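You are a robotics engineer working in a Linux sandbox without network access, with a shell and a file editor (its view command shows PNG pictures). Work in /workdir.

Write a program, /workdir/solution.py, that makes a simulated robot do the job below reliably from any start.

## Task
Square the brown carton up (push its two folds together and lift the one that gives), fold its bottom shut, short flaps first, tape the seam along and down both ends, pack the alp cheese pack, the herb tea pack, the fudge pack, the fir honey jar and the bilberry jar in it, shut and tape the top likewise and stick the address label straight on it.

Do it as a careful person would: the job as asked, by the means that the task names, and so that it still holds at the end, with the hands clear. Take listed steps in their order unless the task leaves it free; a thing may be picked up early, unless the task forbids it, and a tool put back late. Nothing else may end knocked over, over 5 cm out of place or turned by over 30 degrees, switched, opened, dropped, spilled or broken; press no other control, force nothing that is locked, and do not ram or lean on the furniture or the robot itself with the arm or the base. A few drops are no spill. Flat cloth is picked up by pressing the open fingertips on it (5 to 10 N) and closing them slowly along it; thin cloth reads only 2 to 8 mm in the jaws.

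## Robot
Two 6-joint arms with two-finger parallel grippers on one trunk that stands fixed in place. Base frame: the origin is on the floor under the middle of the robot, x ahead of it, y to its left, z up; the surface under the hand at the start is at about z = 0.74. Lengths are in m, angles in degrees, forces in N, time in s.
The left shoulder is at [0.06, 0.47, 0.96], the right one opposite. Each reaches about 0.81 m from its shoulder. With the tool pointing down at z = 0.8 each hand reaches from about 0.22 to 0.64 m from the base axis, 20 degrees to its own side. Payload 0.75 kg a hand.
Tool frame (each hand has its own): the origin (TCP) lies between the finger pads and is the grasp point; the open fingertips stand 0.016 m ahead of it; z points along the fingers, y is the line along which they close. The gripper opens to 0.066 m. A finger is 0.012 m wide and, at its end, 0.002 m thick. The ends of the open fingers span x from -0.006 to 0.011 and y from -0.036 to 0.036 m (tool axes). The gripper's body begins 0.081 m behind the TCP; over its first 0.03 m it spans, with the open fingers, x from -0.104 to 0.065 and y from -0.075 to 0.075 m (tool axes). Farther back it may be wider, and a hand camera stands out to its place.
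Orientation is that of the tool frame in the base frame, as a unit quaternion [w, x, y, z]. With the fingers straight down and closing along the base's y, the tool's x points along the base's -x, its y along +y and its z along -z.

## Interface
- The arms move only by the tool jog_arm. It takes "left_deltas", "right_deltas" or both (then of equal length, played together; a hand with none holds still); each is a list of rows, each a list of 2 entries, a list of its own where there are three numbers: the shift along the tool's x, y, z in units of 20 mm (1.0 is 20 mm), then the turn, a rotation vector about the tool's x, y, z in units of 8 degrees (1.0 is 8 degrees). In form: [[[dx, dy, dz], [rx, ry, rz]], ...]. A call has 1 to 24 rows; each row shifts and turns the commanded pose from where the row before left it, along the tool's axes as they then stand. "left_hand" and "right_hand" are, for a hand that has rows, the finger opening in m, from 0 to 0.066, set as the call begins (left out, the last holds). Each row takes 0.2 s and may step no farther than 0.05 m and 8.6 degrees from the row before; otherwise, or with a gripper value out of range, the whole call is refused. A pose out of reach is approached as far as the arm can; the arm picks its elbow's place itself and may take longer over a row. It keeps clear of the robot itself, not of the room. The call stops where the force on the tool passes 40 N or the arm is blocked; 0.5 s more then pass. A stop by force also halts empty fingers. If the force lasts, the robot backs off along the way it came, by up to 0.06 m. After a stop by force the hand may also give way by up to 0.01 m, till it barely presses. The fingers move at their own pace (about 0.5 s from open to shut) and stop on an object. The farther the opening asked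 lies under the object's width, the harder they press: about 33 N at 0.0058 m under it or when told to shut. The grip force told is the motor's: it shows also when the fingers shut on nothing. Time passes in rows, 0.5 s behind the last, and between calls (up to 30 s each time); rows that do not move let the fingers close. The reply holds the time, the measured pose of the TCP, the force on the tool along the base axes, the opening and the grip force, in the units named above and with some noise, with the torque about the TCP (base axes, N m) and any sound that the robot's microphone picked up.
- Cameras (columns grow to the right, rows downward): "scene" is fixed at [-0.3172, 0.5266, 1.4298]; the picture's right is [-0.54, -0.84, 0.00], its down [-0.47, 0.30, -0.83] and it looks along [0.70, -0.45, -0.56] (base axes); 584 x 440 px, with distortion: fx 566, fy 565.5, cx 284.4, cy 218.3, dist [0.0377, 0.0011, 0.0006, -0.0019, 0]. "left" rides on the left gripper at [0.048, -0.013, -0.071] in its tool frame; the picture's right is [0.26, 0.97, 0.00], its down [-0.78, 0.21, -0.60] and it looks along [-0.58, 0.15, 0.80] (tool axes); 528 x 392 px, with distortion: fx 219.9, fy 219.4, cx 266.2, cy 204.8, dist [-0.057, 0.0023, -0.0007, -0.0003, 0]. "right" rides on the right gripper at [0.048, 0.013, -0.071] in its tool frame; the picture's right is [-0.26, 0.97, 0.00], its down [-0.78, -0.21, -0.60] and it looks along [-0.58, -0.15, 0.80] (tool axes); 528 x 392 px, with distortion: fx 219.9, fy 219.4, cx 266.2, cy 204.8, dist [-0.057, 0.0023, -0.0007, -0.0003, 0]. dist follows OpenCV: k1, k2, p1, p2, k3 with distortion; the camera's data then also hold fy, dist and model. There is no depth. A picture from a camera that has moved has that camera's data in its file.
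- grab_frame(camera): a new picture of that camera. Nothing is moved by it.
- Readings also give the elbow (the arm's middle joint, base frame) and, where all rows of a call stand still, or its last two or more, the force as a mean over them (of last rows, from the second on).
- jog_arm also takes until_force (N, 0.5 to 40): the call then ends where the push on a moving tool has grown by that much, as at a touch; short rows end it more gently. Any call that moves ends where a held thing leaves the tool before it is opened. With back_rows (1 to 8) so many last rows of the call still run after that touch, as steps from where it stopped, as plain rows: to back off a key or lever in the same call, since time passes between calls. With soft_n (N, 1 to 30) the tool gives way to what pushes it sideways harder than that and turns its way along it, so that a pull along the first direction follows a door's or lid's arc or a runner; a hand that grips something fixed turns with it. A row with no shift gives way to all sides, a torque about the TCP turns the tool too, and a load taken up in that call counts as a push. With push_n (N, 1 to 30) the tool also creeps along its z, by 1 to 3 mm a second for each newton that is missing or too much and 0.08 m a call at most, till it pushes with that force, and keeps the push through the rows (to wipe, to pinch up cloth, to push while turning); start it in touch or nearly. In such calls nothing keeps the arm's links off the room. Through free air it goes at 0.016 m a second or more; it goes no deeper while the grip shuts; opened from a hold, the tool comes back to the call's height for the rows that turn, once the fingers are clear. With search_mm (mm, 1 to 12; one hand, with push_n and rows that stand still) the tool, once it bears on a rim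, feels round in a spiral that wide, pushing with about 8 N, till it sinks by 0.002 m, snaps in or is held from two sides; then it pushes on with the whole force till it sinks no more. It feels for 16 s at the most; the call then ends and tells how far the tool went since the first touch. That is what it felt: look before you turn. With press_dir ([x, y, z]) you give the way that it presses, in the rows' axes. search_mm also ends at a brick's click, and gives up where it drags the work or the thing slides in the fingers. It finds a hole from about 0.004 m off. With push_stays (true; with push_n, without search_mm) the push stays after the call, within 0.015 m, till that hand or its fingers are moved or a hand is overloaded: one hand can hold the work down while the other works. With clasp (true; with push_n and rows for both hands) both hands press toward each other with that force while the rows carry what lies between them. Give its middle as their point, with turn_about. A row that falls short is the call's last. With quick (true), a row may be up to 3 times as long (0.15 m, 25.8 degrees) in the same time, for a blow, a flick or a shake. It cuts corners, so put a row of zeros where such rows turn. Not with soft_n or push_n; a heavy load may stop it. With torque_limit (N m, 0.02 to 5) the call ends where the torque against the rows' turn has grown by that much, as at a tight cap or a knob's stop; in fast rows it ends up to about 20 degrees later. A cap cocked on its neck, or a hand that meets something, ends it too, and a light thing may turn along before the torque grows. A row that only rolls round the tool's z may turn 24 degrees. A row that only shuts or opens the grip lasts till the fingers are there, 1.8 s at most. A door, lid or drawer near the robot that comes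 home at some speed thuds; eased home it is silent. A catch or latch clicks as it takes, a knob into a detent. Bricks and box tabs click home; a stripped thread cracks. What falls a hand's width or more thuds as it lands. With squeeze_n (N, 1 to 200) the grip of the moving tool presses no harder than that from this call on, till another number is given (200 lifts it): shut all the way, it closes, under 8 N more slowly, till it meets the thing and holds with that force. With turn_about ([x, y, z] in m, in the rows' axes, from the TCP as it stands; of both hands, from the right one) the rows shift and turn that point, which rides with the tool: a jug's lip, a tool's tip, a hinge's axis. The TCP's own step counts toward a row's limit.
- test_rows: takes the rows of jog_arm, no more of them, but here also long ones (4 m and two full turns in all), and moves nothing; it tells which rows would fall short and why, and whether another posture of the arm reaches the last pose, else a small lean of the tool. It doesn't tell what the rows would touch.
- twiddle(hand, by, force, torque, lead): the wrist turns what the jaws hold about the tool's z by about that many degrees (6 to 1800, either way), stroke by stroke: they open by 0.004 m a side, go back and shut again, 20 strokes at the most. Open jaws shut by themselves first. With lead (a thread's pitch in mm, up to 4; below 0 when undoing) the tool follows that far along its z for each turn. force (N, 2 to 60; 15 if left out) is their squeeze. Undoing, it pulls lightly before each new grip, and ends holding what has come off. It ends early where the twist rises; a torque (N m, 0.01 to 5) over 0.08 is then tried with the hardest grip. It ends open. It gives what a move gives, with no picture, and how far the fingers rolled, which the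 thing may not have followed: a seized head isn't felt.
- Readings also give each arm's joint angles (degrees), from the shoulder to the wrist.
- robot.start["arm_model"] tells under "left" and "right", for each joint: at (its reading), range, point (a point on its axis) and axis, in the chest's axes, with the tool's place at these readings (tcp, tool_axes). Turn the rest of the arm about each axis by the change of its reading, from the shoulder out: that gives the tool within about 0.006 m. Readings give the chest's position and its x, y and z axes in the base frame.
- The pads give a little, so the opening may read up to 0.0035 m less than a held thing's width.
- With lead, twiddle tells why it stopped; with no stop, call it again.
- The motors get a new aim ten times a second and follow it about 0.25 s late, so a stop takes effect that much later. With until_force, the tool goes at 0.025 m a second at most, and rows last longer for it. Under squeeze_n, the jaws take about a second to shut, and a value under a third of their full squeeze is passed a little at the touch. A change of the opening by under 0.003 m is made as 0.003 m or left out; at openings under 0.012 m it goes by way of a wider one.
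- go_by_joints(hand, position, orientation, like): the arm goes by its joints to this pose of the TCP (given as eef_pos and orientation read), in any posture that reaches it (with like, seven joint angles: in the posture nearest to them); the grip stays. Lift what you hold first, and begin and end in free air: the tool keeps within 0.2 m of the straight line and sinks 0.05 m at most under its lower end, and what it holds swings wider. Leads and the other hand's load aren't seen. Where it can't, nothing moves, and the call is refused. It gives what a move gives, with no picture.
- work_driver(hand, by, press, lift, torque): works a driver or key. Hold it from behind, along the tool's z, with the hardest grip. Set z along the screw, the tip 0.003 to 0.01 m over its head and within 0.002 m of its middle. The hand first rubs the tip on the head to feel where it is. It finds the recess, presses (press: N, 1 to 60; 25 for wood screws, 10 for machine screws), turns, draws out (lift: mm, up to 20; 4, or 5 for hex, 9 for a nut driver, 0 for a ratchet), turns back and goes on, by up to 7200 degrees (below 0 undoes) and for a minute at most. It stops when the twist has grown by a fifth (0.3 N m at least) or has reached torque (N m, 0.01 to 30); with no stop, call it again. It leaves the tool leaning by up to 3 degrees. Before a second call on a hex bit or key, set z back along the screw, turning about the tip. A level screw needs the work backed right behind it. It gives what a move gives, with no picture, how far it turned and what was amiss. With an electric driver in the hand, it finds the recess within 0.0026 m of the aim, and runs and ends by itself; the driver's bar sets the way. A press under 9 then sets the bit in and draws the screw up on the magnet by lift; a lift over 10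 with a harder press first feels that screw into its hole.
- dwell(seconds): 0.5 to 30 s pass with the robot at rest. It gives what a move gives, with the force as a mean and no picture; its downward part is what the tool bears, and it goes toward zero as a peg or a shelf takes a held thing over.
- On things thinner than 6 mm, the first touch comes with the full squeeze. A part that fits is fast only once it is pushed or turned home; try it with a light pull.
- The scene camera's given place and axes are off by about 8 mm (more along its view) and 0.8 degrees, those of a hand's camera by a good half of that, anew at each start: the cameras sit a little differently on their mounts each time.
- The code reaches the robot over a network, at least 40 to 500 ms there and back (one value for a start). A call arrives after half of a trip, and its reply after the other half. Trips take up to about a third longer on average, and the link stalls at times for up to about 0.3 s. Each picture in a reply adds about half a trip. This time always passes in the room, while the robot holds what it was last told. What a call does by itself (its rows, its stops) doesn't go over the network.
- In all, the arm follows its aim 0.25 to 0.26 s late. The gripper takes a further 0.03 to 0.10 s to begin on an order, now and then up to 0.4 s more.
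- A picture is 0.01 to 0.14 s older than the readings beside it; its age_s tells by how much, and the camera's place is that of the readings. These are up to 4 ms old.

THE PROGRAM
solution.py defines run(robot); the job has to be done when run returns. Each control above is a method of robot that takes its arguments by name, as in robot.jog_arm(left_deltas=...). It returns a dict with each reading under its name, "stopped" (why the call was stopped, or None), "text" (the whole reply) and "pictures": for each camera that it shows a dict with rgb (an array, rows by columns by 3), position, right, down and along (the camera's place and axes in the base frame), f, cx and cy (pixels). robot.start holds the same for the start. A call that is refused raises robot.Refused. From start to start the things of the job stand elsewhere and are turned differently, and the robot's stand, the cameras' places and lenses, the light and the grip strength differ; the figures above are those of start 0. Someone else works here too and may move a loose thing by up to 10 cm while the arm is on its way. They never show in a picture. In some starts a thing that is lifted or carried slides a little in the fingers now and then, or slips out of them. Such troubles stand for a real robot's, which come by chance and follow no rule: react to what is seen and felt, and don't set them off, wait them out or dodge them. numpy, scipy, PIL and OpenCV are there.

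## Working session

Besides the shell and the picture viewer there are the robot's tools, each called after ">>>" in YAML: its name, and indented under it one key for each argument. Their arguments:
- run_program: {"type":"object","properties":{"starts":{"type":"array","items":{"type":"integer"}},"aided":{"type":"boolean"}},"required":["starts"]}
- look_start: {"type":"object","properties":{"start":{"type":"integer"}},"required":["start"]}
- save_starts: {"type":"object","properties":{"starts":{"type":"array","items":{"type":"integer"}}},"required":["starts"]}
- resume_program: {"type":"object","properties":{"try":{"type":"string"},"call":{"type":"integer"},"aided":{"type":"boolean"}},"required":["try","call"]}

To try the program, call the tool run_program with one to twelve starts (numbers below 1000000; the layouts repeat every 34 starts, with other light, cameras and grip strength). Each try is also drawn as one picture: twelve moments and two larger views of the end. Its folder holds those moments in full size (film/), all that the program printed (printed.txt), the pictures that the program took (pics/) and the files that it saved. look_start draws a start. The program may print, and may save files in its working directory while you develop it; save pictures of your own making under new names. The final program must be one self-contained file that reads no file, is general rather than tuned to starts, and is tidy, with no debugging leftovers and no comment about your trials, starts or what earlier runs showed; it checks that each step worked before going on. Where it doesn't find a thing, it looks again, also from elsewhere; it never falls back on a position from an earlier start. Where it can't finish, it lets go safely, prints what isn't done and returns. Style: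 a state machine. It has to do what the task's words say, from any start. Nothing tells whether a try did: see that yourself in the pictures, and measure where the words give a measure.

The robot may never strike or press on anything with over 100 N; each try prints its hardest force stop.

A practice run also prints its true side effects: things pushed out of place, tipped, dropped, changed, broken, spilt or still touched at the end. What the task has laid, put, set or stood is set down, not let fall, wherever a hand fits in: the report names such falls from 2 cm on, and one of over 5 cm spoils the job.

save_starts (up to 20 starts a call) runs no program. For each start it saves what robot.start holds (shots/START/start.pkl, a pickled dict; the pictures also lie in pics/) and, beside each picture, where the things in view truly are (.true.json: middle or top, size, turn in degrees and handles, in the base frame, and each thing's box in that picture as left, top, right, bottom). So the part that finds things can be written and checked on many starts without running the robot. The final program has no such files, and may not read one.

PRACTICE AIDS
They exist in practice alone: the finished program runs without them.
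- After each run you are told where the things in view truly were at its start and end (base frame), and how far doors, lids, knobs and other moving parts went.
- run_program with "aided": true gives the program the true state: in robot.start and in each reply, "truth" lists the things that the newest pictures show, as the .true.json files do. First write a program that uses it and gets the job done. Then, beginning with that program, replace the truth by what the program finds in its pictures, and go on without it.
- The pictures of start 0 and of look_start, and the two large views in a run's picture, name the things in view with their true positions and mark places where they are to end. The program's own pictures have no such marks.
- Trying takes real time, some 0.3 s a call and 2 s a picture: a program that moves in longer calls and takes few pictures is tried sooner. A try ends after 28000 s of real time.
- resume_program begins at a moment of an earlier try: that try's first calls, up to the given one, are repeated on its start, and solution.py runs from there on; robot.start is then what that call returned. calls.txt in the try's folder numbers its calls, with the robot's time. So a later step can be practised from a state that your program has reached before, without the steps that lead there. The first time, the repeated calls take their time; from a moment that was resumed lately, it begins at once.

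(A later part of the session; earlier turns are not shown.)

```bash
cd /workdir; ls; wc -l src/*.py; cat src/p0_base.py src/p1_arm.py
```

```text
exp
pics
runs
shots
solution.py
src
start0
tmp
tools
    73 src/dev.py
   113 src/p0_base.py
   346 src/p1_arm.py
   300 src/p2_eye.py
   220 src/p3_things.py
   200 src/p4_cell.py
   310 src/p5_setup.py
    94 src/p6_shut.py
    14 src/p9_job.py
   241 src/xlib.py
  1911 total
"""Sets up a carton, packs it, tapes it shut and labels it, with two arms and their cameras.

Lengths are in m, angles in degrees, forces in N. Poses are 4 x 4 matrices in the base frame.
"""
import itertools
from dataclasses import dataclass, field, replace

import cv2
import numpy as np
from scipy.ndimage import map_coordinates
from scipy.spatial.transform import Rotation

X, Y, Z = np.eye(3)
TABLE = 0.74


class Trouble(Exception):
    """A step did not go as it should."""


# ---------------------------------------------------------------- geometry

def vec(*values):
    return np.array(values, float)


def unit(v):
    return v / np.linalg.norm(v, axis=-1, keepdims=True)


def sin(degrees):
    return np.sin(np.radians(degrees))


def cos(degrees):
    return np.cos(np.radians(degrees))


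def wrap(degrees, period=360):
    return (degrees + period / 2) % period - period / 2


def azimuth(v):
    return np.degrees(np.arctan2(v[..., 1], v[..., 0]))


def heading(degrees):
    return vec(cos(degrees), sin(degrees), 0)


def spin(axis, degrees):
    """The rotation about an axis, or one for each of several angles."""
    return Rotation.from_rotvec(np.multiply.outer(np.radians(degrees), unit(axis))).as_matrix()


def rotation(rotation_vector):
    return Rotation.from_rotvec(rotation_vector, degrees=True).as_matrix()


def turn_between(a, b):
    """The rotation vector from pose a to pose b, in the axes of a."""
    relative = np.swapaxes(a[..., :3, :3], -1, -2) @ b[..., :3, :3]
    return Rotation.from_matrix(relative).as_rotvec(degrees=True)


def axes_from(z, y):
    """Axes with the given z, and y as near to the given one as it can be."""
    z = unit(z)
    y = unit(y - z * (y @ z))
    return np.column_stack([np.cross(y, z), y, z])


def pose(position=(0, 0, 0), axes=np.eye(3)):
    matrix = np.zeros(np.shape(axes)[:-2] + (4, 4))
    matrix[..., :3, :3], matrix[..., :3, 3], matrix[..., 3, 3] = axes, position, 1
    return matrix


def shifted(frame, shift):
    return pose(shift) @ frame


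def carry(frame, points):
    """Points given in a frame, in that frame's parent."""
    return np.asarray(points, float) @ frame[:3, :3].T + frame[:3, 3]


def within(frame, points):
    """Points given in a frame's parent, in that frame."""
    return (np.asarray(points, float) - frame[:3, 3]) @ frame[:3, :3]


def between(a, b, shares):
    """The poses at these shares of the straight way from a to b."""
    shares = np.asarray(shares, float)[:, None]
    return pose(a[:3, 3] + shares * (b[:3, 3] - a[:3, 3]), a[:3, :3] @ rotation(shares * turn_between(a, b)))


@dataclass
class Block:
    """A cuboid that the arms have to keep clear of."""
    frame: np.ndarray
    half: np.ndarray

    @classmethod
    def spanning(cls, low, high, frame=np.eye(4)):
        low, high = vec(*low), vec(*high)
        return cls(frame @ pose((low + high) / 2), (high - low) / 2)

    def distance(self, points):
        beyond = np.abs(within(self.frame, points)) - self.half
        return np.linalg.norm(np.maximum(beyond, 0), axis=-1) + np.minimum(beyond.max(-1), 0)


# ---------------------------------------------------------------- the arms

UPPER_ARM, FOREARM, HAND, ELBOW_BEND = 0.30594, 0.3, 0.2, 11.31
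WRIST_REACH = 0.601
# The wrist stays bent to one side, because rows can't pass through its straight position.
JOINT_LOW = vec(-168, -98, 8, -168, 10, -168)
JOINT_HIGH = vec(168, 66, 172, 168, 121, 168)
JOINT_LEVER = np.radians(vec(0.5, 0.5, 0.4, 0.2, 0.2, 0.12))
JOINT_FRICTION = vec(0.1, 0.95, 0.48, 0.15, 0.15, 0.1)
JOINT_STIFFNESS = vec(160, 170, 150, 70, 45, 6)
FINGERTIP = 0.016
OPEN = 0.066
DOWN = axes_from(-Z, Y)
FINGER_RINGS = vec(0.001, 0.011, 0.023, 0.038, 0.055, 0.075)
TIP_BALLS = 12
HAND_BALLS = np.array([(0, y, -0.092, 0.02) for y in (-0.058, -0.03, 0, 0.03, 0.058)]
                      + [(0.05, y, -0.086, 0.017) for y in (-0.012, 0.012)]
                      + [(-0.082, 0, -0.12, 0.03), (-0.04, 0, -0.125, 0.026)]
                      + [(0, 0, z, 0.036) for z in (-0.128, -0.165, -0.2)])
NO_LOAD = np.zeros((0, 4))
ROBOT_BLOCKS = [Block.spanning((-0.3, -0.64, 0.6), (0.18, 0.64, 0.83)),
                Block.spanning((-0.26, -0.06, 0.8), (-0.14, 0.06, 1.8))]


def at_tip(point, axes):
    """The tool pose with the fingertips at a point."""
    return pose(point - FINGERTIP * axes[:, 2], axes)


def leaning(degrees, toward):
    """Tool axes, pointing down but for a lean toward an azimuth, the jaws closing in the plane of the lean."""
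    return spin(Z, toward + 90) @ spin(X, degrees) @ DOWN


def rolled(frame):
    """The same grip with the two fingers swapped."""
    return frame @ pose(axes=spin(Z, 180))


class Arm:
    """One arm: its kinematics, its shape and what it was last told."""

    def __init__(self, name):
        self.name = name
        self.mirror = -1 if name == "left" else 1
        self.shoulder = vec(0.06, -0.47 * self.mirror, 0.96)
        self.offsets = np.zeros(6)      # true joint angles less their readings
        self.read = np.zeros(6)         # the joint angles that the motors report
        self.aim = np.zeros(6)          # the true joint angles wanted
        self.sent = np.zeros(6)         # the command that is to bring them about
        self.drift = np.zeros(6)        # the way that each joint last moved
        self.push = np.zeros(3)         # the force that the hand is to exert
        self.push_point = FINGERTIP * Z
        self.gap = OPEN
        self.load = NO_LOAD             # balls round what it holds, in the tool frame

    def chain(self, q):
        """The elbow, the wrist, and the axes of the base, the forearm and the tool."""
        base = spin(Z, self.mirror * q[..., 0])
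        elbow = self.shoulder + UPPER_ARM * (base @ spin(Y, q[..., 1] + ELBOW_BEND))[..., 2]
        fore = base @ spin(Y, q[..., 1] + q[..., 2])
        tool = fore @ spin(Z, self.mirror * q[..., 3]) @ spin(Y, q[..., 4]) @ spin(Z, self.mirror * q[..., 5])
        return elbow, elbow + FOREARM * fore[..., 2], base, fore, tool

    def tool(self, q):
        _, wrist, _, _, axes = self.chain(q)
        return pose(wrist + HAND * axes[..., 2], axes)

    def joints(self, frames):
        """Joint angles for tool poses, and how far inside its range the arm stays (degrees or mm)."""
        frames = np.asarray(frames)
        span = frames[..., :3, 3] - HAND * frames[..., :3, 2] - self.shoulder
        reach = np.linalg.norm(span, axis=-1)
        fold = np.degrees(np.arccos(np.clip(
            (reach ** 2 - UPPER_ARM ** 2 - FOREARM ** 2) / (2 * UPPER_ARM * FOREARM), -1, 1)))
        upper = np.degrees(np.arccos(span[..., 2] / reach)
                           - np.arctan2(FOREARM * sin(fold), UPPER_ARM + FOREARM * cos(fold)))
        m = np.swapaxes(spin(Z, azimuth(span)) @ spin(Y, upper + fold), -1, -2) @ frames[..., :3, :3]
        q = np.stack([self.mirror * azimuth(span), upper - ELBOW_BEND, fold + ELBOW_BEND,
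                      self.mirror * azimuth(m[..., :, 2]), np.degrees(np.arccos(np.clip(m[..., 2, 2], -1, 1))),
                      self.mirror * np.degrees(np.arctan2(m[..., 2, 1], -m[..., 2, 0]))], -1)
        return q, np.minimum(np.minimum(q - JOINT_LOW, JOINT_HIGH - q).min(-1), 1000 * (WRIST_REACH - reach))

    def give(self, q, force):
        """How far the joints yield when the hand exerts a force."""
        elbow, wrist, base, fore, tool = self.chain(q)
        point = wrist + tool @ (HAND * Z + self.push_point)
        axes = [self.mirror * Z, base[:, 1], base[:, 1], self.mirror * fore[:, 2],
                (fore @ spin(Z, self.mirror * q[3]))[:, 1], self.mirror * tool[:, 2]]
        pivots = np.array([self.shoulder, self.shoulder, elbow, wrist, wrist, wrist])
        return np.degrees(np.cross(axes, point - pivots) @ force / JOINT_STIFFNESS)

    def hand_balls(self, gap):
        """Balls (x, y, z, radius) that fill the hand and its load, in the tool frame, fingertips first."""
        radius = np.minimum(0.001 + 0.195 * FINGER_RINGS, 0.012)
        width = np.minimum(0.006 + 0.39 * FINGER_RINGS, 0.03) - radius
        fingers = [(a * w, b * (gap / 2 + r), FINGERTIP - d, r)
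                   for d, r, w in zip(FINGER_RINGS, radius, width) for a in (-1, 1) for b in (-1, 1)]
        return np.vstack([fingers, HAND_BALLS, self.load])

    def balls(self, q, gap=None):
        """Centres and radii of balls that fill the arm, for each row of joint angles. The upper arm's come last."""
        hand = self.hand_balls(self.gap if gap is None else gap)
        elbow, wrist, _, _, tool = self.chain(np.atleast_2d(q))
        centres = [wrist[:, None] + (hand[:, :3] + HAND * Z) @ np.swapaxes(tool, 1, 2),
                   wrist[:, None] + vec(0.15, 0.3, 0.45, 0.6, 0.8)[:, None] * (elbow - wrist)[:, None],
                   elbow[:, None] + vec(0, 0.25, 0.5, 0.75, 1)[:, None] * (self.shoulder - elbow)[:, None],
                   np.broadcast_to(self.shoulder - 0.08 * Z, (len(tool), 1, 3))]
        return np.concatenate(centres, 1), np.r_[hand[:, 3], [0.038] * 5, 0.055, 0.045, 0.045, 0.045, 0.07, 0.09]

    def clearance(self, q, blocks, other=None, gap=None, touching=False):
        """The least room round the arm for each row of joint angles.

        other holds the balls of the other arm. With touching, the fingertips and the load don't count.
        """
        centres, radii = self.balls(q, gap)
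        moving = np.arange(len(radii) - 6)
        if touching:
            moving = np.r_[TIP_BALLS:len(moving) - 5 - len(self.load), moving[-5:]]
        points, sizes = centres[:, moving], radii[moving]
        room = [(block.distance(points) - sizes).min(1) for block in blocks + ROBOT_BLOCKS]
        room.append((points[..., 2] - TABLE - sizes).min(1))
        own = np.linalg.norm(points[:, :-5, None] - centres[:, None, -5:], axis=-1)
        room.append((own - sizes[:-5, None] - radii[-5:]).min((1, 2)))
        if other is not None:
            apart = np.linalg.norm(centres[:, :, None] - other[0][:, None], axis=-1)
            room.append((apart - radii[:, None] - other[1]).min((1, 2)))
        return np.min(room, 0)

    @property
    def where(self):
        """The tool's pose as measured."""
        return self.tool(self.read + self.offsets)

    @property
    def target(self):
        return self.tool(self.aim)

    @property
    def tip(self):
        return carry(self.where, FINGERTIP * Z)


def joint_line(points, spacing):
    """Evenly spaced joint angles along a chain of joint angles, both ends included."""
    points = np.array(points)
    along = np.r_[0, np.cumsum(np.linalg.norm(np.diff(points, axis=0) * JOINT_LEVER, axis=1) + 1e-9)]
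    marks = np.linspace(0, along[-1], int(along[-1] / spacing) + 2)
    return np.column_stack([np.interp(marks, along, joint) for joint in points.T])


def find_route(arm, goal, blocks, other, gap, max_tilt=120):
    """A chain of joint angles from the arm's aim to a goal that keeps clear of everything, or None."""
    ends = np.array([arm.aim, goal])
    end_room = arm.clearance(ends, blocks, other, gap) - 0.003
    rng = np.random.default_rng(0)

    def clear(a, b):
        line = joint_line([a, b], 0.015)
        from_ends = np.linalg.norm((line[:, None] - ends) * JOINT_LEVER, axis=-1)
        wanted = np.minimum((end_room + 0.12 * from_ends).min(1), 0.022)
        return (np.all(-arm.tool(line)[:, 2, 2] > cos(max_tilt))
                and np.all(arm.clearance(line, blocks, other, gap) > wanted))

    def length(chain):
        return np.linalg.norm(np.diff(chain, axis=0) * JOINT_LEVER, axis=1).sum()

    def shortened(chain):
        for _ in range(60):
            marks = joint_line(chain, 0.03)
            i, j = np.sort(rng.choice(len(marks), 2, replace=False))
            along = np.array([length(chain[:k + 1]) for k in range(len(chain))]) / length(chain) * (len(marks) - 1)
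            shorter = np.vstack([chain[along < i], marks[[i, j]], chain[along > j + 1e-6]])
            if length(shorter) < length(chain) - 0.01 and clear(marks[i], marks[j]):
                chain = shorter
        return chain

    if clear(*ends):
        return ends
    trees = [[ends[:1]], [ends[1:]]]
    for k in range(1200):
        grown, opposite = trees[k % 2], trees[1 - k % 2]
        if k < 12:
            sample = arm.joints(shifted(arm.tool(ends[k % 2]), 0.04 * (1 + k // 2) * Z))[0]
        else:
            sample = ends[0] + rng.uniform(-0.2, 1.2, 6) * (ends[1] - ends[0]) + rng.normal(0, 30, 6)
        sample = np.clip(sample, JOINT_LOW + 3, JOINT_HIGH - 3)
        branch = min(grown, key=lambda chain: length([chain[-1], sample]))
        node = branch[-1] + (sample - branch[-1]) * min(1, rng.uniform(0.04, 0.3) / length([branch[-1], sample]))
        if not clear(branch[-1], node):
            continue
        grown.append(np.vstack([branch, node]))
        for meeting in sorted(opposite, key=lambda chain: length([chain[-1], node]))[:2]:
            if clear(node, meeting[-1]):
                chain = np.vstack([grown[-1], meeting[::-1]])
                return shortened(chain[::-1] if k % 2 else chain)
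    return None


class Body:
    """Moves the two arms and keeps their readings."""

    def __init__(self, robot):
        self.robot = robot
        self.left, self.right = self.arms = Arm("left"), Arm("right")
        self.sounds = []
        self.note(robot.start)
        for arm in self.arms:
            self.adopt(arm)

    def other(self, arm):
        return self.right if arm is self.left else self.left

    def note(self, reply):
        self.reply = reply
        if reply.get("heard"):
            self.sounds.append(str(reply["heard"]))
        for arm in self.arms:
            w, x, y, z = reply[arm.name + "_orientation"]
            frame = pose(reply[arm.name + "_eef_pos"], Rotation.from_quat([x, y, z, w]).as_matrix())
            arm.read = arm.joints(frame)[0]

    @staticmethod
    def adopt(arm):
        """Takes the measured pose as the commanded one, as the robot does after a stop."""
        arm.sent, arm.aim = arm.read.copy(), arm.read + arm.offsets
        arm.drift, arm.push = np.zeros(6), np.zeros(3)

    def opening(self, arm):
        return self.reply[arm.name + "_finger_gap"]

    def force(self, arm):
        return vec(*self.reply[arm.name + "_contact_force"])

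    def play(self, tracks, rest=1, push=None, gaps=None, **options):
        """Follows rows of joint angles, leading the soft joints by their friction and by the push wanted."""
        count = len(next(iter(tracks.values())))
        states = {}
        for arm, track in tracks.items():
            force = vec(*(push or {}).get(arm, arm.push))
            aim, drift, rows = arm.aim, arm.drift, [np.r_[arm.sent, arm.aim, arm.drift, arm.push]]
            for k, q in enumerate(track, 1):
                now = arm.push + (force - arm.push) * k / count
                drift, aim = np.clip(drift + (q - aim) / 0.15, -1, 1), q
                rows.append(np.r_[q - arm.offsets + JOINT_FRICTION * drift + arm.give(q, now), q, drift, now])
            states[arm] = np.array(rows)
        parts = np.ones(count)
        for arm, rows in states.items():
            frames = arm.tool(rows[:, :6])
            parts = np.maximum.reduce([parts, np.linalg.norm(np.diff(frames[:, :3, 3], axis=0), axis=1) / 0.042,
                                       np.linalg.norm(turn_between(frames[:-1], frames[1:]), axis=1) / 7.8])
        marks = np.r_[0, np.concatenate([k + np.arange(1, n + 1) / n for k, n in enumerate(np.ceil(parts))]),
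                      [count] * rest]
        for arm, rows in states.items():
            states[arm] = np.column_stack([np.interp(marks, np.arange(count + 1), column) for column in rows.T])
        for arm, gap in (gaps or {}).items():
            options[arm.name + "_hand"] = arm.gap = float(gap)
        for first in range(0, len(marks) - 1, 24):
            self.send({arm: rows[first:first + 25] for arm, rows in states.items()}, options)

    def send(self, states, options):
        deltas = {}
        for arm, rows in states.items():
            frames = arm.tool(rows[:, :6])
            shifts = np.einsum("nij,ni->nj", frames[:-1, :3, :3], np.diff(frames[:, :3, 3], axis=0))
            turns = turn_between(frames[:-1], frames[1:])
            deltas[arm.name + "_deltas"] = np.stack([shifts / 0.02, turns / 8], 1).tolist()
            arm.sent, arm.aim, arm.drift, arm.push = np.split(rows[-1], [6, 12, 18])
        self.note(self.robot.jog_arm(**deltas, **options))
        short = any("out of reach" in key for key in self.reply)
        if short or self.reply["stopped"]:
            for arm in states:
                self.adopt(arm)
            raise Trouble("a pose was out of reach" if short else f"the arm stopped: {self.reply['stopped']}")

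    def move(self, ways, step=0.025, turn=6.0, rows=1, **options):
        """Goes in straight lines through one or more tool poses for each arm, the arms in step."""
        ways = {arm: np.concatenate([[arm.target], np.reshape(way, (-1, 4, 4))]) for arm, way in ways.items()}
        counts = rows
        for way in ways.values():
            counts = np.maximum(counts, np.maximum(np.linalg.norm(np.diff(way[:, :3, 3], axis=0), axis=1) / step,
                                                   np.linalg.norm(turn_between(way[:-1], way[1:]), axis=1) / turn))
        counts = np.ceil(counts - 1e-6)
        tracks = {}
        for arm, way in ways.items():
            frames = np.concatenate([between(a, b, np.arange(1, n + 1) / n) for a, b, n in zip(way, way[1:], counts)])
            tracks[arm], margins = arm.joints(frames)
            jumps = np.abs(np.diff(np.vstack([arm.aim, tracks[arm]]), axis=0))
            if margins.min() < min(-3, arm.joints(way[0])[1] - 1) or jumps.max() > 60:
                raise Trouble(f"the {arm.name} arm can't follow its way")
        self.play(tracks, **options)

    def stay(self, *arms, **options):
        self.move({arm: arm.target for arm in arms}, **options)

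    def grip(self, arm, gap, **options):
        self.stay(arm, gaps={arm: gap}, rest=4, **options)

    def feel(self, directions, limit, stride=0.004):
        """Moves hands on till each meets something, and leaves them just touching. Tells how far each went."""
        starts = {arm: arm.target for arm in directions}
        for _ in range(int(limit / stride) + 2):
            free = [arm for arm, way in directions.items() if (arm.target - arm.where)[:3, 3] @ way < 0.003]
            if not free:
                break
            self.move({arm: shifted(arm.target, stride * directions[arm]) for arm in free})
        else:
            raise Trouble("a hand did not meet what it felt for")
        gone = {arm: ((arm.where - starts[arm])[:3, 3] @ way) * way for arm, way in directions.items()}
        self.move({arm: shifted(starts[arm], gone[arm]) for arm in directions}, rest=0)
        return gone

    def settle(self, *arms):
        """In free air, learns how far each arm sags under its command, to make up for it from now on."""
        for arm in arms:
            arm.sent = arm.sent + 0.7 * np.clip(arm.read + arm.offsets - arm.aim, -3, 3)

    def travel(self, goals, blocks, gaps=None, max_tilt=120):
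        """Takes the arms to tool poses (or joint angles) by routes that keep clear of the blocks and each other."""
        goals = {arm: goal if goal.ndim == 1 else arm.joints(goal)[0] for arm, goal in goals.items()}
        gaps = gaps or {}
        if any(arm.joints(arm.tool(q))[1] < -3 or q[2] < 16 for arm, q in goals.items()):
            raise Trouble("a goal is out of reach")
        for order in itertools.permutations(goals):
            routes, standing = {}, {arm: arm.aim for arm in self.arms}
            for arm in order:
                other = self.other(arm)
                route = find_route(arm, goals[arm], blocks, other.balls(standing[other]), gaps.get(arm), max_tilt)
                if route is None:
                    break
                routes[arm], standing[arm] = route, goals[arm]
            else:
                break
        else:
            raise Trouble("no clear route")
        lines = {arm: joint_line(route, 0.035) for arm, route in routes.items()}
        count = max(map(len, lines.values()))
        even = {arm: line[np.minimum(np.arange(count), len(line) - 1)] for arm, line in lines.items()}
        together = len(even) == 1 or self.left.clearance(
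            even[self.left], [], self.right.balls(even[self.right])).min() > 0.025
        for batch in [even] if together else [{arm: line} for arm, line in lines.items()]:
            self.play({arm: line[1:] for arm, line in batch.items()}, rest=2,
                      push={arm: np.zeros(3) for arm in batch}, gaps={arm: gaps[arm] for arm in batch if arm in gaps})
            self.settle(*batch)
```

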